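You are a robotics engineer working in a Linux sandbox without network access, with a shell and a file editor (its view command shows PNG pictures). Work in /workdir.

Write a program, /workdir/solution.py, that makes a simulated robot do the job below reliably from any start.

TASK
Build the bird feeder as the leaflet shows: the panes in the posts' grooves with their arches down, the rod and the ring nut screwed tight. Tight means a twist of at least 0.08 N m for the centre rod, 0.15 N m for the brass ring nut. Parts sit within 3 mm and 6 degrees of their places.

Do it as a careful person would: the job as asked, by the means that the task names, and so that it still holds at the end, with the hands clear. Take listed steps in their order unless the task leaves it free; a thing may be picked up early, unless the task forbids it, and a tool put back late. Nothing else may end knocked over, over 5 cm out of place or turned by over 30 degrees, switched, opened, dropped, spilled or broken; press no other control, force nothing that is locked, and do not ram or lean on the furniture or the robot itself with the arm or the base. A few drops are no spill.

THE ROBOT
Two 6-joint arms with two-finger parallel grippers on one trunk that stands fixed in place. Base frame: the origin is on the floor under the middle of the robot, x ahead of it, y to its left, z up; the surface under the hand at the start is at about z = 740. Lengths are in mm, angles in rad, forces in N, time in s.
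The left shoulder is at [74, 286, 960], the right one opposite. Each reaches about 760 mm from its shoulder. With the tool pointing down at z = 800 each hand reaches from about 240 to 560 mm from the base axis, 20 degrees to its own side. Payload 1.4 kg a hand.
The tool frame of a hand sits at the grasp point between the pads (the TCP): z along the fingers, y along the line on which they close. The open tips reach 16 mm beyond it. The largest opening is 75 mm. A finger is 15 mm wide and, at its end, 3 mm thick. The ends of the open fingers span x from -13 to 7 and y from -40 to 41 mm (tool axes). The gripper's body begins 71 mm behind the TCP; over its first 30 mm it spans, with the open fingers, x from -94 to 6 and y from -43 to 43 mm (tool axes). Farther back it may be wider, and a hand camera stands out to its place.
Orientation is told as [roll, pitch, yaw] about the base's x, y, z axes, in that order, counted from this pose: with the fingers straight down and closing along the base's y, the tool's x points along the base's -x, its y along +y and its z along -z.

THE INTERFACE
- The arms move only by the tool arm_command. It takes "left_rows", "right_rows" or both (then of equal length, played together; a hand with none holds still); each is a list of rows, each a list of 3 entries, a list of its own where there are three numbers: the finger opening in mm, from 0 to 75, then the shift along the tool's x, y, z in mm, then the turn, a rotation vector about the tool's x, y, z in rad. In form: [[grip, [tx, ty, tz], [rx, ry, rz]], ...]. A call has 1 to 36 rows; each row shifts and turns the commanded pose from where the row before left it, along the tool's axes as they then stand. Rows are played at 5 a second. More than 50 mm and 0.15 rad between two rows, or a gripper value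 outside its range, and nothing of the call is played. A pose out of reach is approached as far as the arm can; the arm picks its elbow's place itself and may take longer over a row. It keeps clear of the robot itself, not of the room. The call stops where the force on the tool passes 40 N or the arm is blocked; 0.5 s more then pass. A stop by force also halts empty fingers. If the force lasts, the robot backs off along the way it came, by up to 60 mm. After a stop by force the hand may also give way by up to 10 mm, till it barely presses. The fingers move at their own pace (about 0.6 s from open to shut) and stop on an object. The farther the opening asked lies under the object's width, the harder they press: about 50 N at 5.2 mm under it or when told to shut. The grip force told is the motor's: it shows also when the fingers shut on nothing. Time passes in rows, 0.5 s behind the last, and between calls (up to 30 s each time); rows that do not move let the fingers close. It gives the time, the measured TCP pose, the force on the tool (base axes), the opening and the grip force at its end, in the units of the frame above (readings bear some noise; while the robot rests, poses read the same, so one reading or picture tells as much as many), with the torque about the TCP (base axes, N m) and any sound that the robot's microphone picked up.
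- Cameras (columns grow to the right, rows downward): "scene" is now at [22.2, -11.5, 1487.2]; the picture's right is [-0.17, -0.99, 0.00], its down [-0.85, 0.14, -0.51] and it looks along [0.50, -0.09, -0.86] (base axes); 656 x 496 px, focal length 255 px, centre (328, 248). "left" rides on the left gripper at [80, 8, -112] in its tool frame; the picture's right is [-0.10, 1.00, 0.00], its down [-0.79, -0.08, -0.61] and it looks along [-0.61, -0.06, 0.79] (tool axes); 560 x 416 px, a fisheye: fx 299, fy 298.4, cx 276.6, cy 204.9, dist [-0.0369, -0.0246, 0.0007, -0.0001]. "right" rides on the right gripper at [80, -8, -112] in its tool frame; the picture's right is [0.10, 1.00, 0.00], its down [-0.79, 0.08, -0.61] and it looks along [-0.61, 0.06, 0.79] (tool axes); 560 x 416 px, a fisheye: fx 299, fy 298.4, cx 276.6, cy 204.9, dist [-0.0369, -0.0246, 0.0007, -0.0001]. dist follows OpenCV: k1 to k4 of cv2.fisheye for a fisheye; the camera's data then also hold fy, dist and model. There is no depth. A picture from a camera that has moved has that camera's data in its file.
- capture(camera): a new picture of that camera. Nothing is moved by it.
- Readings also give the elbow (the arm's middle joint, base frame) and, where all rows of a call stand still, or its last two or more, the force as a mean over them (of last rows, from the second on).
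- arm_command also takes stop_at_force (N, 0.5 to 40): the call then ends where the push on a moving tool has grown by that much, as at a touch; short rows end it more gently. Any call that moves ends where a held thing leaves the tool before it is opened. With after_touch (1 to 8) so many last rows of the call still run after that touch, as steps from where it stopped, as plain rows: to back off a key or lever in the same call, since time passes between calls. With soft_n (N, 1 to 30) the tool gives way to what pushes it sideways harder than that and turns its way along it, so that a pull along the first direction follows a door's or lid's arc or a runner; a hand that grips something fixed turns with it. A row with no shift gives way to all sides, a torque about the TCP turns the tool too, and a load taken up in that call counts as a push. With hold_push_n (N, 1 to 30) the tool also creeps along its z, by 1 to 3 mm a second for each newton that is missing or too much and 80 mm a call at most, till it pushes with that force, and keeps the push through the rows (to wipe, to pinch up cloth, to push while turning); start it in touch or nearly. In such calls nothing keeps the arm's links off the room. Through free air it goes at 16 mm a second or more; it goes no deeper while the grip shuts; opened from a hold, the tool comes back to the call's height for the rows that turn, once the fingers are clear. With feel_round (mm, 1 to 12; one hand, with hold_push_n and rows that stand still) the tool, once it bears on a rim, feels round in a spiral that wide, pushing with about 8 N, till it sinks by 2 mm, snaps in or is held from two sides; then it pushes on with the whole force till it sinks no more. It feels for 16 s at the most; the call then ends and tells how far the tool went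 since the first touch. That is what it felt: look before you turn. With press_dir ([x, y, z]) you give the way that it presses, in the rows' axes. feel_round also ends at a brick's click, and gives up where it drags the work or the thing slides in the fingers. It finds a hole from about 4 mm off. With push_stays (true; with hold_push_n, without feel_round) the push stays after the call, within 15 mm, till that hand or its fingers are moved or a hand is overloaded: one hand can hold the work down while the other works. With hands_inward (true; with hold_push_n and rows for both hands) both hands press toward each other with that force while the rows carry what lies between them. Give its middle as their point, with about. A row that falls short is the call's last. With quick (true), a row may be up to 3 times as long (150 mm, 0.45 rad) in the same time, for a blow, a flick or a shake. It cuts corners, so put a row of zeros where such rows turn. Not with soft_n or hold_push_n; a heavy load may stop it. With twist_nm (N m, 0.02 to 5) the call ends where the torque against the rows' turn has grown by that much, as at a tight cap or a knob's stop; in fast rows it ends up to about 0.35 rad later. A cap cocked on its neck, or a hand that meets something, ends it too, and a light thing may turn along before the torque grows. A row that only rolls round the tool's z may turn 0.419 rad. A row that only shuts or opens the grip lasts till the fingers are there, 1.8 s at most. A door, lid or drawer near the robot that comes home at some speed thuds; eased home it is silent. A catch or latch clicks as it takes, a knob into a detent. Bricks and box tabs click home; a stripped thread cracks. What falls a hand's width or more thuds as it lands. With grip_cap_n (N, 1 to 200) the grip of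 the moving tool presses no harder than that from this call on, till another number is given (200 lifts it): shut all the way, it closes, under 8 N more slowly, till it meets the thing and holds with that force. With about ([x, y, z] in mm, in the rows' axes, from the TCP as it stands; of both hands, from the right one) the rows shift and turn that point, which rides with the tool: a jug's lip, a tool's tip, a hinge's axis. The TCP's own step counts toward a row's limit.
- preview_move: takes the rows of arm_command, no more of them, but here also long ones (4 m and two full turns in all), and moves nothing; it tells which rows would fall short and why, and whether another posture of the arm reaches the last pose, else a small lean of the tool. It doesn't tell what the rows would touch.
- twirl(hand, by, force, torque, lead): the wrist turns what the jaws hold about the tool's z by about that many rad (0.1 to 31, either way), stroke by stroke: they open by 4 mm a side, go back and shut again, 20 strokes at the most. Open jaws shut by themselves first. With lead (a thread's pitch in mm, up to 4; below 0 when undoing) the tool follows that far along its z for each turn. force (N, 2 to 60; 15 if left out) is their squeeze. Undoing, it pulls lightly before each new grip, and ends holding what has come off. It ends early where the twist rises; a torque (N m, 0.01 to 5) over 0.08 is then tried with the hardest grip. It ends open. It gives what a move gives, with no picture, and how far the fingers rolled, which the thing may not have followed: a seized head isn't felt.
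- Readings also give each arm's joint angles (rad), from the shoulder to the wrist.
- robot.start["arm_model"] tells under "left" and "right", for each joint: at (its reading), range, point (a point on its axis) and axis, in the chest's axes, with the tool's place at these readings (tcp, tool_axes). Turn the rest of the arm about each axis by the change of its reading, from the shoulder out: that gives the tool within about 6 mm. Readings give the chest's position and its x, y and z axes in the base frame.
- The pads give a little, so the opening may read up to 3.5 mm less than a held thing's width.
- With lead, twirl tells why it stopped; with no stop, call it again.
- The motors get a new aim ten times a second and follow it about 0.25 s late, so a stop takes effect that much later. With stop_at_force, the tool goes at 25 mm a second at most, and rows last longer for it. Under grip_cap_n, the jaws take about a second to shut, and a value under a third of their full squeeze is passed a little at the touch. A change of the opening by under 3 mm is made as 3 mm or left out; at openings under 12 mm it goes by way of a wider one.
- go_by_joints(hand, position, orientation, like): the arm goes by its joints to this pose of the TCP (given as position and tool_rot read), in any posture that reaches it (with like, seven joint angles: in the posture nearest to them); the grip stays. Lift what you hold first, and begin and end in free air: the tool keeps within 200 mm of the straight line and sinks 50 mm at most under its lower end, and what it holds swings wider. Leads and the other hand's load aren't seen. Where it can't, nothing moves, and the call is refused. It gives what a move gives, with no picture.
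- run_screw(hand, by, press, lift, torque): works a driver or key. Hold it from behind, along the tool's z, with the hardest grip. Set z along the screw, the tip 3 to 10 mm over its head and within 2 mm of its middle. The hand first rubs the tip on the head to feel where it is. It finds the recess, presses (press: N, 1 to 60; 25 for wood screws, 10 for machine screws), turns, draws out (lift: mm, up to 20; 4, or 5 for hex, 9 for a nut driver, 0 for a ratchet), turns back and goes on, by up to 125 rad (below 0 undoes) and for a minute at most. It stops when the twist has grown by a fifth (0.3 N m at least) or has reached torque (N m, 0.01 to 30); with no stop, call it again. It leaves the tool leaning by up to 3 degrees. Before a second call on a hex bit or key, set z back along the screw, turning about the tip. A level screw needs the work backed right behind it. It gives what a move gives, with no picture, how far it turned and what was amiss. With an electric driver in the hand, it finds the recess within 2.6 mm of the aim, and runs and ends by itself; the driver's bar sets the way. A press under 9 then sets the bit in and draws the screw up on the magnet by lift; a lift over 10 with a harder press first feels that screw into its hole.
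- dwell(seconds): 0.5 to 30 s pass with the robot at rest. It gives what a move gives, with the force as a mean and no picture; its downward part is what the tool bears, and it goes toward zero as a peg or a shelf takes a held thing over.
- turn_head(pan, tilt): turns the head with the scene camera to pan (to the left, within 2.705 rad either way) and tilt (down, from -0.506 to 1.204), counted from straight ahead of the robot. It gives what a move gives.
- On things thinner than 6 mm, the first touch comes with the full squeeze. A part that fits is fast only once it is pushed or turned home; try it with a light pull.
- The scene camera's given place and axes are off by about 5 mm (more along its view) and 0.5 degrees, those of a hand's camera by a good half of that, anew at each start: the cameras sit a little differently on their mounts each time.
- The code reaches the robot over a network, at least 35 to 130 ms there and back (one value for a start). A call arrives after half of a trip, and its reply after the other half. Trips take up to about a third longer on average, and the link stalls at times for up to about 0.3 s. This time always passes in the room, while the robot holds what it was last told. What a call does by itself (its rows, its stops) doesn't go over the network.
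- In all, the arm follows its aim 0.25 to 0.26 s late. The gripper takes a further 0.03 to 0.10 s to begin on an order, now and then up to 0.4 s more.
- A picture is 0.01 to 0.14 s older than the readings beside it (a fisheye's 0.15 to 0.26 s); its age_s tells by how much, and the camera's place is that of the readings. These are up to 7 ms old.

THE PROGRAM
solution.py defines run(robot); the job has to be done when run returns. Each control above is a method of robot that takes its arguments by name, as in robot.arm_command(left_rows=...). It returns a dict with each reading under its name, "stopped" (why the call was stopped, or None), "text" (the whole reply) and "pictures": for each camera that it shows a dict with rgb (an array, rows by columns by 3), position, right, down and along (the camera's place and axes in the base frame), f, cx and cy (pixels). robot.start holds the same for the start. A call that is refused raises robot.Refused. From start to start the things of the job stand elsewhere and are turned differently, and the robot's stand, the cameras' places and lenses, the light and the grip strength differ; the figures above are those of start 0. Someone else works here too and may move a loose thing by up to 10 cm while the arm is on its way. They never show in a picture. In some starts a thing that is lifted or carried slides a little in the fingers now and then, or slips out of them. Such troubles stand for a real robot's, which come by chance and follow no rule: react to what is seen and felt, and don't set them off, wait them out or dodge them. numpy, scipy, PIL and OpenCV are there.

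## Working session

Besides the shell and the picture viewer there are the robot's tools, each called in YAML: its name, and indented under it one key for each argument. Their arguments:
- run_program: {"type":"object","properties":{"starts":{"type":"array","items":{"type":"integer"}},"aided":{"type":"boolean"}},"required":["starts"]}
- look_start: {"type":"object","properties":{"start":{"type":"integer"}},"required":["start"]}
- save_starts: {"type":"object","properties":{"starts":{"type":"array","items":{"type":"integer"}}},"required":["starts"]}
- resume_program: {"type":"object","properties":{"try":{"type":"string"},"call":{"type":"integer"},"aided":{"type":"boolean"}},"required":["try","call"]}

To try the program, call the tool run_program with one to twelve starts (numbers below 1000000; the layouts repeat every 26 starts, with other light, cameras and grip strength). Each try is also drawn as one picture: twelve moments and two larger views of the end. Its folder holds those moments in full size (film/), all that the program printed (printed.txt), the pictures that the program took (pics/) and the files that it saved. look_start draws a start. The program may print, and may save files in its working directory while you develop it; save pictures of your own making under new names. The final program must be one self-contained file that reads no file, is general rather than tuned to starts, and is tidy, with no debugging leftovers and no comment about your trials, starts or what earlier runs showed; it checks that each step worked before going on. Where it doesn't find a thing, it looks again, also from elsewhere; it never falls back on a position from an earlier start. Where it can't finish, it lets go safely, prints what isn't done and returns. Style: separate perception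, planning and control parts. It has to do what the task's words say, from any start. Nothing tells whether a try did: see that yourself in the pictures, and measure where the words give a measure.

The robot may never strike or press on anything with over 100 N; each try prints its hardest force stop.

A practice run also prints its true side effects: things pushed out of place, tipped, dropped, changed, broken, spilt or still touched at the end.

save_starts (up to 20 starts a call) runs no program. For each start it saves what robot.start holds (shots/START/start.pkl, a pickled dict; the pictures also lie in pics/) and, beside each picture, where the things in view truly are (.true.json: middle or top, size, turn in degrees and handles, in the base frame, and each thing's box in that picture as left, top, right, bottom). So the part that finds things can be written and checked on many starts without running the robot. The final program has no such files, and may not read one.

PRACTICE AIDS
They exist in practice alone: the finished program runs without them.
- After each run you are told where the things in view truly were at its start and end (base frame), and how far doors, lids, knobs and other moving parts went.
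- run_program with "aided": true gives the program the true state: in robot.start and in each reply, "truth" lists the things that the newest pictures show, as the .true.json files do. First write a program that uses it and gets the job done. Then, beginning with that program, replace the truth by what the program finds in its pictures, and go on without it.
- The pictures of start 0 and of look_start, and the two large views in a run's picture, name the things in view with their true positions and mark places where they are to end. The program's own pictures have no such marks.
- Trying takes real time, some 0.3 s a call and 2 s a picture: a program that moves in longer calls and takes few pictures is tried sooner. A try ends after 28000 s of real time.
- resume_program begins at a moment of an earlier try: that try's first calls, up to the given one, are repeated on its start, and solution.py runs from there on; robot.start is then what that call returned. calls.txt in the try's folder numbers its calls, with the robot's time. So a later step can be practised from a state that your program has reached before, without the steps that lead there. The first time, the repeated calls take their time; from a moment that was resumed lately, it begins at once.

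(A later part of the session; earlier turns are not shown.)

```bash
cd /workdir; cat src/p_job.py; cat build.py
```

```text
# ======================================================================================================================
# The job
# ======================================================================================================================

class Job:
    """Builds the feeder step by step; a step that goes wrong is thought out anew from what is then known."""

    TRIES = 8

    def __init__(self, robot):
        self.hands = Hands(robot)
        self.world, self.driver, self.rng = self.hands.world, self.hands.driver, self.hands.rng

    def insist(self, action, *arguments):
        for _ in range(self.TRIES - 1):
            try:
                return action(*arguments)
            except Trouble as trouble:
                print("Trying again:", trouble)
        return action(*arguments)

    def begin(self):
        """Finds the things, and each arm's errors by looking at the base."""
        world = self.world
        if world.sides is None:
            world.zones = [Node(pose(), None, zone_shape((200, -1000, TABLE), (1400, 1000, 900)), "zone")]
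        if not self.hands.search([BASE]):
            raise Trouble("the base is not to be found")
        for arm in world.arms:
            seen = [world.base in marks or rediscover(world, view, world.base)
                    for view, marks in self.hands.look_round(arm, world.base, (280, 240, 170, 170))]
            if sum(seen) < 2:
                raise Trouble("the %s hand's camera doesn't make out the base" % arm.name)
        if missing(world):
            self.hands.search(WANTED)

    def make_sure(self, thing):
        if thing.astray:
            self.hands.find(thing)
        elif self.world.unsure(thing) > 4:
            hold = plan_take(self.world, thing, [], self.rng)
            self.hands.find(thing, hold and hold.arm)

    def empty_hands(self):
        for arm in self.world.arms:
            if arm.held:
                self.hands.put_down(arm, plan_spot(self.world, arm, swept_room(self.world.base.t[None]), self.rng))

    def take(self, thing, seats):
        """Takes a thing up, if it can be done so that it can go on to one of some seats; gives the arm.

        One that can't be gripped so where it lies is looked at anew if it may lean on something, and is then moved:
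        by a rough hold out of a tight place, or with a rake from afar.
        """
        world, hands = self.world, self.hands
        for count in range(5):
            self.make_sure(thing)
            self.empty_hands()
            hold = plan_take(world, thing, seats, self.rng)
            if hold:
                hands.take(hold, thing)
                return hold.arm
            if count == 0 and thing.depth == 0 and still_room(world, [thing]).gaps(thing.shape, thing.world()[None])[0] < 3:
                thing.astray = True
            elif hold := plan_rough_take(world, thing, self.rng):
                hands.take(hold, thing)
                self.empty_hands()
                thing.astray = True
            else:
                self.make_sure(plan_stick(world, thing, self.rng)[0])
                stick, hold = plan_stick(world, thing, self.rng)
                hands.take(hold, stick)
                hands.rake(hold.arm, thing)
        raise Trouble("the %s is out of reach" % thing.name)

    def place_base(self):
        """Clears the way for the base and slides it to where both arms reach all of it."""
        world = self.world
        site = plan_site(world)
        for _ in range(16):
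            error = offset(site, world.base.t)
            if norm(error[:2]) < 6 and abs(error[5]) < 0.07:
                return
            way = plan_slide(world, site)
            things = [arm.held for arm in world.arms if arm.held] or in_the_way(world, way)
            if things:
                arm = world.holder(things[0]) or self.take(things[0], [])
                self.hands.put_down(arm, plan_spot(world, arm, swept_room(way), self.rng))
            else:
                if world.unsure(world.base) > 5:
                    self.hands.find(world.base)
                hold, count = plan_drag(world, way)
                self.hands.drag(hold, way[:count])
                self.hands.find(world.base, hold.arm)
        raise Trouble("the base doesn't get to its place")

    def loose(self, kind):
        """The things of a kind that are still to be built in: one that is held, those far out, then the nearest."""
        world = self.world
        if not any(thing.seat is None for thing in world.of_kind(kind)):
            self.hands.search([kind, *(holder for holder in STOCK if STOCK[holder][0] is kind)])
        things = [thing for thing in world.of_kind(kind) if thing.seat is None]
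        if not things:
            raise Trouble("no %s is to be found" % kind.name)
        return sorted(things, key=lambda thing: (not world.holder(thing), thing.middle()[0] < 690, thing.middle()[0]))

    def bring(self, thing, wanted):
        """Gets a thing into a hand that can put it into a seat, if it can be one of the wanted; gives its Fitter."""
        world, kind = self.world, thing.kind
        for count in range(6):
            arm = world.holder(thing) or self.take(thing, wanted)
            hold, free, over = Hold(arm, inv(thing.t), arm.gap), world.free_seats(kind), None
            for seats in (wanted, free):
                cost, seat, goal = plan_seating(world, arm, seats)
                if np.isfinite(cost):
                    return Fitter(self.hands, arm, seat, goal)
                over = plan_hand_over(world, thing, hold, seating_options(world, world.other(arm), thing, seats), self.rng)
                if over:
                    break
            else:
                wishes = relay_options(world, arm, thing, seating_options(world, arm, thing, free))
                over = plan_hand_over(world, thing, hold, wishes, self.rng)
            if not over and (kind is PANE or count % 2):
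                over = plan_hand_over(world, thing, hold, self.rng.uniform(0, 1, len(kind.grasps)), self.rng)
            if over:
                self.hands.hand_over(arm, *over[1:])
            elif kind is not PANE:
                self.empty_hands()
        raise Trouble("no way to the seat for the " + thing.name)

    def review(self):
        """Sees whether the parts that only stand or lie in their places are still there; others are loose again."""
        world = self.world
        kinds = (CUP, PERCH) + (POST, PANE) * len(world.free_seats(FRAME))
        for thing in self.hands.inspect([thing for thing in world.of_kind(*kinds) if thing.seat is not None]):
            if self.hands.track_down(thing) and not world.sits(thing, thing.seat):
                print("A %s has been knocked out of its place." % thing.name)
                thing.seat = None

    def settle(self):
        """Finds what has gone astray. What fell into a seat may stay there; what fell near the feeder may have hit it."""
        world = self.world
        for thing in [thing for thing in world.things if thing.astray]:
            self.hands.find(thing)
            if not thing.kind.thread:
                thing.seat = next((seat for seat in world.free_seats(thing.kind) if world.sits(thing, seat)), None)
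        if any(norm((knock - world.base.middle())[:2]) < 220 for knock in world.knocks):
            self.review()
        world.knocks.clear()

    def due(self):
        """The kinds that are still to be built in, in the leaflet's order."""
        return [kind for kind in SEATS if self.world.free_seats(kind)]

    def advance(self):
        self.settle()
        if self.due():
            self.install(self.due()[0])

    def install(self, kind):
        """Builds one more thing of a kind in."""
        world = self.world
        things, seats = self.loose(kind), world.free_seats(kind)
        thing, screwer = things[0], Screwer(self.hands, things[0])
        if not (kind.thread and screwer.on_thread()):
            wanted = [plan_pairing(world, things, seats)] if len(seats) > 1 and not world.holder(thing) else seats
            fitter = self.bring(thing, wanted)
            try:
                fitter.approach()
                fitter.lower()
            except Trouble:
                fitter.withdraw()
                raise
            if not kind.thread:
                return fitter.leave()
            screwer.start(fitter.place(fitter.height()))
        screwer.tighten()

    def build(self):
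        self.insist(self.begin)
        self.insist(self.place_base)
        for _ in range(2 * sum(map(len, SEATS.values()))):
            if self.due():
                self.insist(self.advance)
        if self.due():
            raise Trouble("the parts don't stay in their places")

    def clear_hands(self):
        """Puts down what is still held, and takes the hands away from the work."""
        self.empty_hands()
        for arm in self.world.arms:
            self.hands.park(arm)

    def undone(self):
        return ["%d x %s" % (len(self.world.free_seats(kind)), kind.name) for kind in self.due()]


def run(robot):
    job = Job(robot)
    try:
        job.build()
    except Trouble as trouble:
        print("Stopped: %s. Not built in: %s." % (trouble, ", ".join(job.undone())))
    else:
        print("The bird feeder is built.")
    try:
        job.insist(job.clear_hands)
    except Trouble as trouble:
        print("The hands could not be taken clear:", trouble)
import glob,sys
src=''.join(open(f).read() for f in sorted(glob.glob('/workdir/src/[a-z]_*.py')))
for f in sys.argv[1:]: src+='\n\n'+open(f).read()
compile(src,'solution.py','exec')
open('/workdir/solution.py','w').write(src)
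```

```bash
cd /workdir; cat src/m_drive.py src/n_skills.py
```

```text
# ======================================================================================================================
# Control: playing paths as rows
# ======================================================================================================================

class Driver:
    """Moves the arms along paths of postures and keeps track of what they were last told."""

    DRAG = vec(3, 5, 2.4, 2.2, 1.5, 1) / 1000

    def __init__(self, robot, world):
        self.robot, self.world = robot, world
        self.aims = {arm: arm.q.copy() for arm in world.arms}
        self.grips = {arm: 75.0 for arm in world.arms}
        self.reply = robot.start

    def _rows(self, arm, postures):
        rows, before = [], self.aims[arm]
        for q in postures:
            for count in itertools.count(1):
                stops = np.linspace(before, q, count + 1)
                tools = arm.forward(stops, nominal=True)
                ways = np.array([offset(a, b) for a, b in zip(tools, tools[1:])])
                if (np.linalg.norm(ways.reshape(-1, 2, 3), axis=2) < (49.5, 0.149)).all():
                    break
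            rows += [(stop, [self.grips[arm], way[:3].tolist(), way[3:].tolist()]) for stop, way in zip(stops[1:], ways)]
            before = q
        return rows

    def play(self, arm, postures, **options):
        """Plays postures, one to a row; raises Trouble if the arm was stopped or could not follow."""
        rows = self._rows(arm, postures)
        for begin in range(0, len(rows), 36):
            stops, part = zip(*rows[begin:begin + 36])
            try:
                load, self.reply = arm.held, self.robot.arm_command(**{arm.name + "_rows": list(part)}, **options)
            except self.robot.Refused as refusal:
                raise Trouble("a move was refused: %s" % refusal) from refusal
            self.world.read(self.reply)
            self.aims[arm] = stops[-1]
            short = re.search("out of reach|would meet[^.\n]*", self.reply["text"])
            cause = self.reply["stopped"] or (short and short.group()) or (load is not arm.held and "it lost its load")
            if cause:
                self.aims[arm] = arm.q.copy()
                raise Trouble("the %s arm stopped: %s" % (arm.name, cause))

    def _finish(self, arm, postures):
        """Plays a path through free air and comes to rest; what the arm then lags beyond its friction is an offset."""
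        lead = self._led(arm, postures, 1.0)[-1] - postures[-1]
        self.play(arm, np.vstack([postures, postures[-1], postures[-1]]))
        self.aims[arm] = arm.q + np.clip(self.aims[arm] - arm.q, lead - 0.6 * self.DRAG, lead + 0.6 * self.DRAG)

    def go(self, arm, goal, without=()):
        """Goes to a posture by a clear route."""
        room = room_for(self.world, arm, without)
        gap = arm.gap if arm.held else max(arm.gap, self.grips[arm])
        legs = plan_route(room, arm, self.aims[arm], goal, gap, load_of(arm))
        rows = [paced(arm, postures, np.clip(10 + 2.2 * clear, 12, 46)) for postures, clear in legs]
        self._finish(arm, np.vstack(rows))

    def _led(self, arm, postures, gain=6.0):
        """Postures to ask for so that the joints, which lag by their friction, go through the given ones."""
        steps = np.diff(np.vstack([arm.q, postures]), axis=0)
        lead, led = np.clip(self.aims[arm] - arm.q, -self.DRAG, self.DRAG), []
        for q, change in zip(postures, steps):
            lead = np.clip(lead + gain * change, -self.DRAG, self.DRAG)
            led.append(q + lead)
        return np.array(led)

    def follow(self, arm, postures, top, push=None, **options):
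        """Goes along a dense path of postures, pushing with some force on what is in the way."""
        rows = self._led(arm, paced(arm, postures, top))
        if push is not None:
            rows += [arm.jacobian(q).T @ np.r_[push / 1000, 0, 0, 0] / arm.STIFFNESS for q in rows]
        self.play(arm, np.vstack([rows, rows[-1]]), **options)

    def glide(self, arm, goal, top=20.0, push=None):
        """Takes the tool straight to a pose."""
        self.follow(arm, straight(arm, arm.tool.world(), goal), top, push)

    def glide_freely(self, arm, goal, top=20.0):
        """Glides through free air; by as much as the arm misses the pose, this move and later ones are put right."""
        for _ in range(2):
            postures = straight(arm, arm.tool.world(), goal)
            self.follow(arm, postures, top)
            self.aims[arm] = self.aims[arm] + 0.7 * (arm.q - postures[-1])
            if norm((arm.tool.world() - goal)[:3, 3]) < 4:
                return

    def sink(self, arm, tools, wind_up=0.0):
        """Goes through tool poses, one to a row, with each joint led the way it turns as the tool sinks.

        wind_up, one for each row, first sets the joints back, so that all come to the end from that side.
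        """
        postures, margins = arm.inverse(tools)
        if margins.min() < -0.01:
            raise Trouble("out of the %s arm's reach" % arm.name)
        sense = np.where(np.linalg.solve(arm.jacobian(postures[-1]), np.r_[-Z, 0, 0, 0]) < -1e-4, -1, 1)
        rows = postures + sense * (self.DRAG - np.reshape(wind_up, (-1, 1)) * (self.DRAG + 0.008))
        self.play(arm, np.vstack([rows, rows[-1]]))

    def grip(self, arm, opening, force=200.0):
        self.grips[arm] = float(np.clip(opening, 0, 75))
        self.play(arm, [self.aims[arm]], grip_cap_n=force)

    def twist(self, arm):
        """The torque that works against a hand that turns clockwise, as seen from above."""
        return self.reply[arm.name + "_moment"][2]

    def turn_head(self, pan, tilt):
        self.world.read(self.robot.turn_head(pan=pan, tilt=tilt))

    def look(self, name):
        return self.world.view(name, self.robot.capture(camera=name)["pictures"][name])


# ======================================================================================================================
# Control: looking, taking and putting down
# ======================================================================================================================

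def posture_for(arm, tool):
    q, margin = arm.inverse(tool)
    if margin < 0:
        raise Trouble("out of the %s arm's reach" % arm.name)
    return q


def backed_off(arm, tool):
    """A pose drawn back along the tool's z, as far as the arm's reach allows."""
    tools = np.array([tool @ shift(0, 0, -back) for back in np.linspace(0, BACK_OFF, 8)])
    within = np.r_[True, arm.inverse(tools[1:])[1] > 0.01, False]
    return tools[within.argmin() - 1]


def dipped(tool, gap):
    """A pose in which fingertips that come near the table all but touch it, and so get under a low thing's middle."""
    height = min(carry(tool @ shift(0, side * gap / 2, 0), FINGERTIP)[:, 2].min() for side in SIDES) - TABLE
    return moved_by(tool, -np.clip(height - 1, 0, 2.5) * Z) if height < 5.5 else tool


class Hands:
    """The skills that move things about."""

    def __init__(self, robot):
        self.world = World(robot.start)
        self.driver = Driver(robot, self.world)
        self.rng, self.misses = np.random.default_rng(0), collections.Counter()

    def park(self, arm, heading=1.0):
        goal = folded(arm, heading * arm.side)
        if arm.q[0] > goal[0] + 0.05 or np.abs(arm.q - goal)[1:].max() > 0.05:
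            self.driver.go(arm, goal)

    def make_room(self, arm):
        """Parks the other arm; if this one bars its way, it goes first."""
        try:
            self.park(self.world.other(arm))
        except Trouble:
            self.park(arm)
            self.park(self.world.other(arm))

    def glance(self, arm):
        """A picture of a hand's camera, and the holders and the base that it shows; they correct the arm's errors."""
        view = self.driver.look(arm.name)
        return view, self.world.take_bearings(view, arm)

    def look_at(self, arm, point, distance, ignoring=(), wish=None, also=()):
        self.driver.go(arm, plan_look(self.world, arm, point, distance, self.rng, wish, ignoring, also))
        return self.glance(arm)

    def look_round(self, arm, thing, distances, steep=False):
        """Looks at a thing from one side after another; yields each view and the marks seen in it."""
        sights = []

        def wish(postures, sight):
            return travel(postures, arm.q) / 1500 + 0.5 * sight[:, 2] + 4 * steep * np.maximum(sight[:, 2] + 0.65, 0) + sum(
                2 * np.exp(-2 * ((sight - before) ** 2).sum(1)) for before in sights)

        self.make_room(arm)
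        for distance in distances:
            aim = thing.middle()
            view, marks = self.look_at(arm, aim, distance, [thing, thing.parent], wish)
            sights.append(unit(aim - view.eye()))
            yield view, marks

    def nearer_arm(self, point):
        return min(self.world.arms, key=lambda arm: norm(point - arm.foot))

    def overviews(self):
        """Yields views of the table from one place after another, each with the middle, reach and grain to search."""
        world = self.world
        for heading, pans in ((1.6, (0.0,)), (0.5, (0.5, -0.5)), (2.3, (0.0,))):
            for arm in world.arms:
                self.park(arm, heading)
            for pan in pans:
                self.driver.turn_head(pan, 1.05)
                yield self.driver.look("scene"), vec(500, 0, TABLE), 1000, 2.5
        for x, y in itertools.product((300, 620), np.linspace(world.sides[0] + 130, world.sides[1] - 130, 5)):
            point = vec(x, y, TABLE)
            with contextlib.suppress(Trouble):
                self.make_room(self.nearer_arm(point))
                yield self.look_at(self.nearer_arm(point), point, 330, world.things)[0], point, 260, 2.0

    def search(self, kinds):
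        """Looks over the table till nothing of some kinds is missing; tells whether that came about."""
        for overview in self.overviews():
            survey(self.world, *overview)
            if not set(kinds) & set(missing(self.world)):
                return True
        return False

    def track_down(self, thing):
        """Looks for a thing that may lie anyhow from more and more sides, till its pose is plain; tells if it was found."""
        world, shots, lead = self.world, [], None
        for distances in ((290, 250), (210, 170, 140), (120, 120, 120)):
            with contextlib.suppress(Trouble):
                distances = np.add(distances, 0.7 * thing.shape.radius)
                for view, _ in self.look_round(self.nearer_arm(thing.middle()), thing, distances, True):
                    shots.append(Shot(world, view, thing))
            lead = recover(world, shots, thing, self.rng) if shots else None
            if len(shots) > 3 and lead is not None and lead > 20:
                break
        return lead is not None

    def find(self, thing, arm=None):
        """Makes sure where a thing is; one that isn't there any more is forgotten."""
        world, size = self.world, thing.shape.radius
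        arm = arm or self.nearer_arm(thing.middle())
        for view, marks in self.look_round(arm, thing, () if thing.astray else (160 + size, 220 + size, 260 + size)):
            if thing in marks or (thing.parent and world.measure(view, thing)) or rediscover(world, view, thing):
                return
        if thing.kind is not BASE:
            if self.track_down(thing):
                return
            world.forget(thing)
        raise Trouble("the %s isn't where it was" % thing.name)

    def inspect(self, things):
        """Looks at the feeder from all round, and gives those of some things that didn't show in their places."""
        shares = {thing: [] for thing in things}
        for arm in self.world.arms:
            with contextlib.suppress(Trouble):
                for view, _ in self.look_round(arm, self.world.base, (290, 290, 290)):
                    for thing in things:
                        seen = self.world.try_fit(view, thing)
                        shares[thing] += [seen.share * (seen.surprise < 40)] * (seen.count > 25)
        return [thing for thing in things if max(shares[thing], default=1) < 0.5]

    def close_on(self, hold, thing):
        """Brings a hand to a thing, with a last look from close by, and shuts it."""
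        world, driver, arm = self.world, self.driver, hold.arm
        driver.grips[arm] = min(hold.width + TAKE_GAP, 75.0)
        driver.go(arm, posture_for(arm, hold.tool(thing, BACK_OFF)))
        view, marks = self.glance(arm)
        if thing not in marks and not world.measure(view, thing, 0.45) and not world.holder(thing):
            self.distrust(thing)
            raise Trouble("the %s wasn't seen in front of the fingers" % thing.name)
        try:
            driver.glide_freely(arm, hold.tool(thing, 0.6 * BACK_OFF))
            tool = hold.tool(thing)
            driver.glide(arm, moved_by(tool, -hold.press * Z) if hold.press else dipped(tool, driver.grips[arm]), 8)
            driver.grip(arm, 0, thing.kind.squeeze)
            if not -5 < arm.gap - hold.width < (10 if hold.rough else 3) or arm.gap < 0.8:
                raise Trouble("the fingers shut to %.0f mm on the %s" % (arm.gap, thing.name))
        except Trouble:
            self.distrust(thing)
            self.let_go(arm, max(hold.width, arm.gap))
            raise

    def distrust(self, thing):
        """Takes in that a thing was missed; a part that is missed again and again may lie anyhow."""
        self.world.estimate.doubt(thing, (5, 5, 5, 0.03, 0.03, 0.03))
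        self.misses[thing] += 1
        thing.astray |= thing.kind in SEATS and self.misses[thing] > 1 and not self.world.holder(thing)

    def let_go(self, arm, width, gap=LEAVE_GAP):
        self.driver.grip(arm, width + gap)
        self.driver.glide(arm, backed_off(arm, arm.tool.world()))

    def check_held(self, arm):
        """Measures how the thing sits in a hand."""
        view, _ = self.glance(arm)
        return self.world.measure_held(view, arm.held)

    def take(self, hold, thing):
        arm = hold.arm
        self.make_room(arm)
        self.close_on(hold, thing)
        self.world.grasped(hold, thing)
        self.driver.glide_freely(arm, moved_by(arm.tool.world(), (thing.depth + LIFT) * Z), 8)
        self.check_held(arm)

    def hand_over(self, giver, posture, hold):
        thing, width = giver.held, giver.gap + 1
        self.make_room(giver)
        self.driver.go(giver, posture)
        self.close_on(hold, thing)
        giver.held = None
        self.world.grasped(hold, thing)
        self.let_go(giver, width)
        self.check_held(hold.arm)

    def put_down(self, arm, t):
        thing, width = arm.held, arm.gap + 1
        self.make_room(arm)
        self.driver.go(arm, posture_for(arm, moved_by(t, 25 * Z) @ inv(thing.t)))
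        self.driver.glide(arm, moved_by(t, -1.5 * Z) @ inv(thing.t), 6)
        arm.held = None
        self.world.lay(thing, t, 2.5, 0.05)
        thing.astray = thing.kind.apart(t, thing.kind.settled(t))[1] > 0.1
        self.let_go(arm, width, 14)

    def rake(self, arm, thing):
        """Draws a thing over the table with the part that an arm holds."""
        world, driver, before = self.world, self.driver, thing.middle()
        cost, start, way = plan_rake(world, Hold(arm, inv(arm.held.t), arm.gap), arm.held, thing, self.rng)
        if not np.isfinite(cost):
            raise Trouble("the %s can't be raked" % thing.name)
        driver.go(arm, posture_for(arm, moved_by(start, 45 * Z)))
        world.measure(self.glance(arm)[0], thing)
        start = moved_by(start, (thing.middle() - before) * (1, 1, 0))
        driver.glide_freely(arm, moved_by(start, 10 * Z), 8)
        try:
            driver.glide(arm, start, 6)
            driver.glide(arm, moved_by(start, way), 8)
        finally:
            world.lay(thing, moved_by(thing.world(), 0.8 * way), 25.0, 0.5)
        driver.glide(arm, moved_by(start, 0.9 * way + 45 * Z), 8)

    def drag(self, hold, way):
        """Slides the base through some poses; the soft arm is led on by as much as it lags."""
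        world, driver, arm, base = self.world, self.driver, hold.arm, self.world.base
        self.make_room(arm)
        self.close_on(hold, base)
        grasp = relative(arm.tool, base)
        postures = arm.inverse(way @ grasp)[0]
        try:
            driver.follow(arm, postures, 8)
            for _ in range(5):
                lag = offset(arm.tool.world() @ inv(grasp), way[-1])
                aim = driver.aims[arm] + 0.8 * (postures[-1] - arm.q)
                if (norm(lag[:2]) < 3 and abs(lag[5]) < 0.02) or arm.room(aim) < 0 or np.abs(aim - arm.q).max() > 0.3:
                    break
                driver.play(arm, np.linspace(driver.aims[arm], aim, 5)[1:])
        finally:
            t = arm.tool.world() @ inv(grasp)
            world.lay(base, flat(*t[:2, 3], TABLE, yaw_of(t)), 4.0, 0.05)
        driver.play(arm, np.linspace(driver.aims[arm], arm.q, 4)[1:])
        self.let_go(arm, hold.width)
```

```bash
cd /workdir; cat src/o_fit.py
```

```text
# ======================================================================================================================
# Control: fitting and screwing
# ======================================================================================================================

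class Fitter:
    """Puts the thing that an arm holds into a seat, while the other hand's camera watches from the side.

    goal is the thing's pose in the seat, in the base's frame.
    """

    HOVER, MOST_BIAS = 2.5, vec(8, 8, 8, 0.04, 0.04, 0.04)
    RISES, WIND_UPS = (5, 12, 18, 18, 13, 8, 4, 1.5, 0), (0, 0, 1, 0.5, 0, 0, 0, 0, 0)
    TRIES = [(0, 0), (0, 0), (0, 1), (0, -1), (1, 0), (-1, 0)]
    JOSTLE, UNSEATED = vec(0.4, 0.4, 0, 0.001, 0.001, 0.03), vec(3, 3, 5, 0.08, 0.08, 0.08)

    def __init__(self, hands, arm, seat, goal):
        self.hands, self.world, self.driver = hands, hands.world, hands.driver
        self.arm, self.onlookers, self.thing, self.kind = arm, [arm], arm.held, arm.held.kind
        self.seat, self.goal, self.bias = seat, goal, np.zeros(6)
        self.mates = [mate for mate in self.world.of_kind(self.kind.mate)
                      if mate.seat is not None and norm((mate.seat - goal)[:2, 3]) < 70]

    def place(self, height):
        """Where the thing should be at some height over its seat, given how its mates stand."""
        t = self.goal @ shift(0, 0, height)
        if not self.mates:
            return t
        drawn = np.array([mate.seat[:3, 3] - t[:3, 3] for mate in self.mates]) * (1, 1, 0)
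        moves = np.array([(mate.t - mate.seat) @ (0, 0, min(t[2, 3] - FLOOR, mate.shape.high[2]), 1)
                          for mate in self.mates])[:, :3] * (1, 1, 0)
        return moved_by(spun(t, t[:3, 3], cross(drawn, moves)[:, 2].sum() / ((drawn ** 2).sum() + 1)), moves.mean(0))

    def tool(self, height):
        return self.world.base.world() @ self.place(height) @ step(self.bias) @ inv(self.thing.t)

    def height(self):
        return relative(self.thing, self.world.base)[2, 3] - self.goal[2, 3]

    def error(self, height):
        return offset(self.place(height), relative(self.thing, self.world.base))

    def miss(self, height, aside):
        """How far the thing is off its line, in units of its play."""
        error = self.error(height)
        across = np.abs(error[:2] - aside) + (0, self.kind.span * abs(error[5]))
        return max((across / self.kind.play).max(), abs(error[2]) / 1.5)

    def take_in(self, view):
        if self.arm.held:
            self.world.measure_held(view, self.thing)
        for mate in self.mates:
            self.world.measure(view, mate)

    def sight(self):
        for arm in self.onlookers:
            self.take_in(self.hands.glance(arm)[0])

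    def post_witness(self):
        """Sets the other hand's camera, if there is room, where it sees best what the hand's own sees worst."""
        world, arm, witness = self.world, self.arm, self.world.other(self.arm)
        entry = carry(world.base.world() @ self.goal, Z * (self.kind.catches[0] + self.kind.shape.low[2]))
        own = unit((entry - arm.camera.world()[:3, 3]) * (1, 1, 0) - 100 * arm.tool.world()[:3, 0] * (1, 1, 0))
        low = self.tool(self.kind.fall)
        lowered = [node for tool in (low, low @ shift(0, 0, -BACK_OFF)) for node in
                   arm_nodes(arm, arm.inverse(tool)[0], 60)]

        def wish(postures, sight):
            return travel(postures, witness.q) / 3000 + 1.5 * (sight @ own) ** 2 + 1.5 * np.abs(sight[:, 2] + 0.35)

        ignoring = [self.thing, world.base] + self.mates
        for point, more in ((entry, []), (entry + 20 * Z, arm.fingers)):
            with contextlib.suppress(Trouble):
                distance = 170 + 0.5 * self.thing.shape.radius
                self.take_in(self.hands.look_at(witness, point, distance, ignoring + more, wish, lowered)[0])
                self.onlookers.append(witness)
                return
        self.hands.park(witness)

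    def approach(self):
        self.hands.make_room(self.arm)
        postures, margins = self.arm.inverse([self.tool(self.kind.entry + LIFT * share) for share in (2.5, 2, 1.5, 1)])
        if margins[-1] < 0:
            raise Trouble("the seat is out of the %s arm's reach" % self.arm.name)
        self.driver.go(self.arm, postures[np.argmax(margins >= min(margins[-1], 0.04))])
        self.take_in(self.hands.glance(self.arm)[0])
        self.world.estimate.doubt(self.thing, 0.2 * World.SLIP, axes=inv(self.thing.t))
        self.post_witness()

    def align(self, height, aside):
        """Comes down to a height again and again, till the readings and then the pictures show the thing on its line."""
        for count in range(9):
            self.driver.sink(self.arm, [self.tool(height + rise) for rise in self.RISES], self.WIND_UPS)
            if self.miss(height, aside) < 1 + 0.1 * count or count % 4 == 3:
                self.sight()
                if self.miss(height, aside) < 1.1 + 0.1 * count:
                    return
            error = self.error(height) - np.r_[aside, 0, 0, 0, 0]
            self.bias = np.clip(self.bias - (0.9 if count == 0 else 0.6) * error, -self.MOST_BIAS, self.MOST_BIAS)
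        if self.miss(height, aside) > 4:
            raise Trouble("the %s doesn't come onto its line" % self.thing.name)

    def probe(self, catch):
        """Goes on down in short steps; tells whether the thing got past a height at which it may catch."""
        for depth in (1.5, 4.0) if self.kind.thread else (1.5, 4.0, 6.5):
            self.driver.sink(self.arm, [self.tool(catch - depth)])
            if self.height() > catch - depth + 2.6:
                return False
        return True

    def stir(self, catch, radius):
        """Slides the thing round in a small circle on what it has caught on; tells whether it then goes on down."""
        tool, middle = self.tool(catch - 4), self.thing.world()[:3, 3]
        swing = radius / max(self.kind.span, 30) if self.kind.span else 0.0
        tools = [moved_by(spun(tool, middle, swing * math.sin(2 * a)), radius * vec(math.cos(a), math.sin(a), 0))
                 for a in np.linspace(0, 2 * PI, 13)]
        self.driver.follow(self.arm, self.arm.inverse([tool] + tools + [tool])[0], 1.5)
        self.driver.sink(self.arm, [self.tool(catch - 5)])
        return self.height() < catch - 2

    def get_past(self, catch):
        """Goes down past a height at which the thing may catch; tells whether it did."""
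        if self.height() > catch + self.HOVER + 4:
            self.descend(catch + self.HOVER)
        return self.probe(catch) or (self.kind.mate is not POST and any(self.stir(catch, r) for r in (1.0, 1.8, 2.6)))

    def descend(self, height):
        """Goes down the line to a height, minding how far the thing is off it."""
        while self.height() > height + 1:
            before = self.height()
            goal = max(height, before - 30)
            self.driver.sink(self.arm, [self.tool(h) for h in np.linspace(before, goal, int((before - goal) / 6) + 2)[1:]])
            if self.height() > goal + 4:
                raise Trouble("the %s sticks on its way down" % self.thing.name)
            self.bias[:2] -= np.clip(0.6 * self.error(goal)[:2], -1, 1)
            if goal == height:
                return

    def run_in_grooves(self):
        """Rocks a pane that has just entered, so that both posts take its edges, and sees halfway down that they did."""
        self.descend(POST_LENGTH - 10)
        tool, across = self.tool(POST_LENGTH - 10), self.thing.world()[:3, 1]
        self.driver.follow(self.arm, self.arm.inverse(moved_by(tool, np.outer((0, 2.2, -2.2, 1.5, -1.5, 0), across)))[0], 1.5)
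        self.descend(45)
        views = [self.hands.glance(arm)[0] for arm in self.onlookers]
        for post in self.mates:
            axis = cross(Z, unit(post.t[:3, 3] - self.goal[:3, 3])) @ post.t[:3, :3]
            leaning = [post.t @ turn(axis * angle) for angle in (0.04, 0.06, 0.08)]
            if sum(self.world.rival(view, post, leaning)[0] for view in views) > 24:
                raise Trouble("the pane pushes a post aside")

    def lower(self):
        kind = self.kind
        self.descend(kind.hover + self.HOVER + self.RISES[0] + 10)
        for aside in self.TRIES:
            self.align(kind.hover + self.HOVER, 1.3 * kind.play * aside)
            if all(self.get_past(catch) for catch in kind.catches):
                if kind is PANE:
                    self.run_in_grooves()
                self.descend(kind.fall)
                if not kind.fall:
                    self.driver.sink(self.arm, [self.tool(-2.5)])
                return
            self.world.estimate.doubt(self.thing, 0.05 * World.SLIP, axes=inv(self.thing.t))
            for mate in self.mates:
                self.world.estimate.doubt(mate, self.JOSTLE)
            self.driver.glide(self.arm, moved_by(self.arm.tool.world(), (kind.hover + 8 - self.height()) * Z), 8)
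            self.sight()
        raise Trouble("the %s doesn't go in" % self.thing.name)

    def withdraw(self):
        """Takes the thing straight up and out again, if it is still held."""
        if self.arm.held:
            rise = max(self.kind.entry + LIFT - self.height(), 0)
            self.driver.glide(self.arm, moved_by(self.arm.tool.world(), rise * Z), 8)
            for mate in self.mates:
                self.world.estimate.doubt(mate, self.JOSTLE)
            if self.kind is ROD:
                self.sound()

    def sound(self):
        """Feels for the floor beside the stud with the rod's end, as pictures hardly show how far it has slid."""
        self.bias, aside = np.zeros(6), 18 * unit((self.arm.foot - self.thing.middle()) * (1, 1, 0))
        above = moved_by(self.tool(self.height() + LIFT), aside)
        self.driver.glide(self.arm, moved_by(above, -aside), 8)
        self.driver.glide(self.arm, above, 8)
        for height in np.arange(self.height() - 4, -16, -4):
            self.driver.sink(self.arm, [moved_by(self.tool(height), aside)])
            if self.height() > height + 5:
                self.thing.t = self.thing.t @ shift(0, 0, -self.height())
                break
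        self.driver.glide(self.arm, above, 8)

    def views(self):
        """Yields views of the thing: from where the cameras are, then from other sides."""
        for arm in self.onlookers[::-1]:
            yield self.hands.glance(arm)[0]
        with contextlib.suppress(Trouble):
            for view, _ in self.hands.look_round(self.arm, self.thing, [150 + self.kind.shape.radius] * 2):
                yield view

    def leave(self):
        """Lets go and sees whether the thing has come to sit in its seat."""
        world, thing, votes = self.world, self.thing, []
        self.arm.held = None
        world.stand(thing, world.base, self.goal, self.kind.entry, 0.008)
        self.hands.let_go(self.arm, self.arm.gap + 1)
        world.estimate.doubt(world.base, (0.4, 0.4, 0, 0, 0, 0.003))
        for mate in self.mates:
            world.estimate.doubt(mate, self.JOSTLE)
        for view in self.views():
            too_high = world.rival(view, thing, moved_by(thing.t, np.outer((4, 7, 10), Z)))[0] > 15
            votes.append(-1 if too_high else int(world.measure(view, thing, 0.4)))
            self.take_in(view)
            if len(votes) >= len(self.onlookers) and sum(votes) > 0:
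                break
        else:
            world.estimate.doubt(thing, self.UNSEATED)
            thing.astray = True
            self.hands.find(thing, self.arm)
        if not world.sits(thing, self.seat):
            raise Trouble("the %s doesn't sit in its place" % thing.name)
        thing.seat = self.seat


class Screwer:
    """Screws a thing tight that a fitter has set on its thread; the fingers' squeeze limits the twist."""

    PITCH, PUSH = 1.1, vec(0, 0, -4)

    def __init__(self, hands, thing):
        self.hands, self.world, self.driver = hands, hands.world, hands.driver
        self.thing, self.thread, self.seat = thing, thing.kind.thread, SEATS[thing.kind][0]

    def on_thread(self):
        way, lean = self.world.misfit(self.thing, self.seat)
        return self.thing.started and norm(way[:2]) < 5 and lean < 0.1

    def mount(self):
        """Takes the thing to stand on its thread, as high and as turned as it is thought to be."""
        t = relative(self.thing, self.world.base)
        self.world.stand(self.thing, self.world.base, flat(0, 0, t[2, 3], yaw_of(t)), self.thing.kind.entry, 0.004)

    def start(self, t):
        """Makes a first stroke with the hold that brought the thing to pose t on the base, and lets go."""
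        thing, world = self.thing, self.world
        arm = world.holder(thing)
        with contextlib.suppress(Trouble):
            self.hands.park(world.other(arm))
        tool = world.base.world() @ t @ inv(thing.t)
        postures = plan_stroke(room_for(world, arm), arm, thing, tool, arm.gap + LEAVE_GAP)
        thing.started = True
        with contextlib.suppress(Trouble):
            self.driver.follow(arm, postures, 30, self.PUSH)
            self.driver.follow(arm, postures[[-1, -1]], 30)
        self.mount()
        arm.held = None
        self.hands.let_go(arm, arm.gap + 1, TAKE_GAP)

    def centre(self, hold):
        """Sets the open fingers round the thing, after a look at it."""
        arm, thing = hold.arm, self.thing
        self.world.measure(self.hands.glance(arm)[0], thing)
        tool = moved_by(self.world.base.world() @ hold.grasp, (thing.t[2, 3] * Z))
        if norm((arm.tool.world() - tool)[:3, 3]) > 2:
            self.driver.glide_freely(arm, tool, 10)
        return tool

    def stroke(self, hold, postures):
        """Turns the thing once and goes back; gives the twist that the wrist is relieved of as the fingers open.

        It shows both in the torque reading and in how far the wrist springs forward.
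        """
        arm, driver = hold.arm, self.driver
        driver.grip(arm, 0)
        if abs(arm.gap - hold.width) > 4:
            self.hands.distrust(self.thing)
            self.hands.let_go(arm, hold.width, TURN_GAP)
            raise Trouble("the fingers shut to %.0f mm on the %s" % (arm.gap, self.thing.name))
        driver.follow(arm, postures, 49)
        wound, before = driver.twist(arm), arm.reading
        driver.grip(arm, hold.width + TURN_GAP)
        twist = (wound - driver.twist(arm) + offset(before, arm.reading)[5] * arm.STIFFNESS[5]) / 2
        driver.follow(arm, postures[::-1], 49)
        return twist

    def tight(self, twists):
        """Whether the thing is down and the last strokes' twist is enough; a mean of few readings has to be higher."""
        firm = any(len(twists) >= n and np.mean(twists[-n:]) > self.thread.twist + extra for n, extra in ((3, 0.03), (7, 0.01)))
        return firm and self.thing.t[2, 3] < self.seat[2, 3] + 1

    def tighten(self):
        world, thing = self.world, self.thing
        self.mount()
        hold = plan_screwing(world, thing)
        hold.grasp = turn(Z * yaw_of(thing.t)) @ hold.grasp
        arm, twists, turned = hold.arm, [], 0.0
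        self.hands.make_room(arm)
        self.driver.grips[arm] = hold.width + TURN_GAP
        self.driver.go(arm, posture_for(arm, backed_off(arm, world.base.world() @ shift(*thing.t[:3, 3]) @ hold.grasp)))
        while not self.tight(twists):
            postures = plan_stroke(room_for(world, arm, [thing]), arm, thing, self.centre(hold), hold.width + TURN_GAP)
            if turned > 85 or len(postures) < 4:
                self.hands.let_go(arm, hold.width, TURN_GAP)
                raise Trouble("the %s doesn't get tight" % thing.name)
            twists.append(self.stroke(hold, postures))
            angle = STROKE_STEP * (len(postures) - 1)
            turned += angle
            height = max(thing.t[2, 3] - self.PITCH * angle / (2 * PI), self.seat[2, 3])
            thing.t = flat(*thing.t[:2, 3], height, yaw_of(thing.t) - angle)
            world.estimate.doubt(thing, (0, 0, 0.3, 0, 0, 0.2))
        self.hands.let_go(arm, hold.width, TURN_GAP)
        thing.seat = self.seat
```

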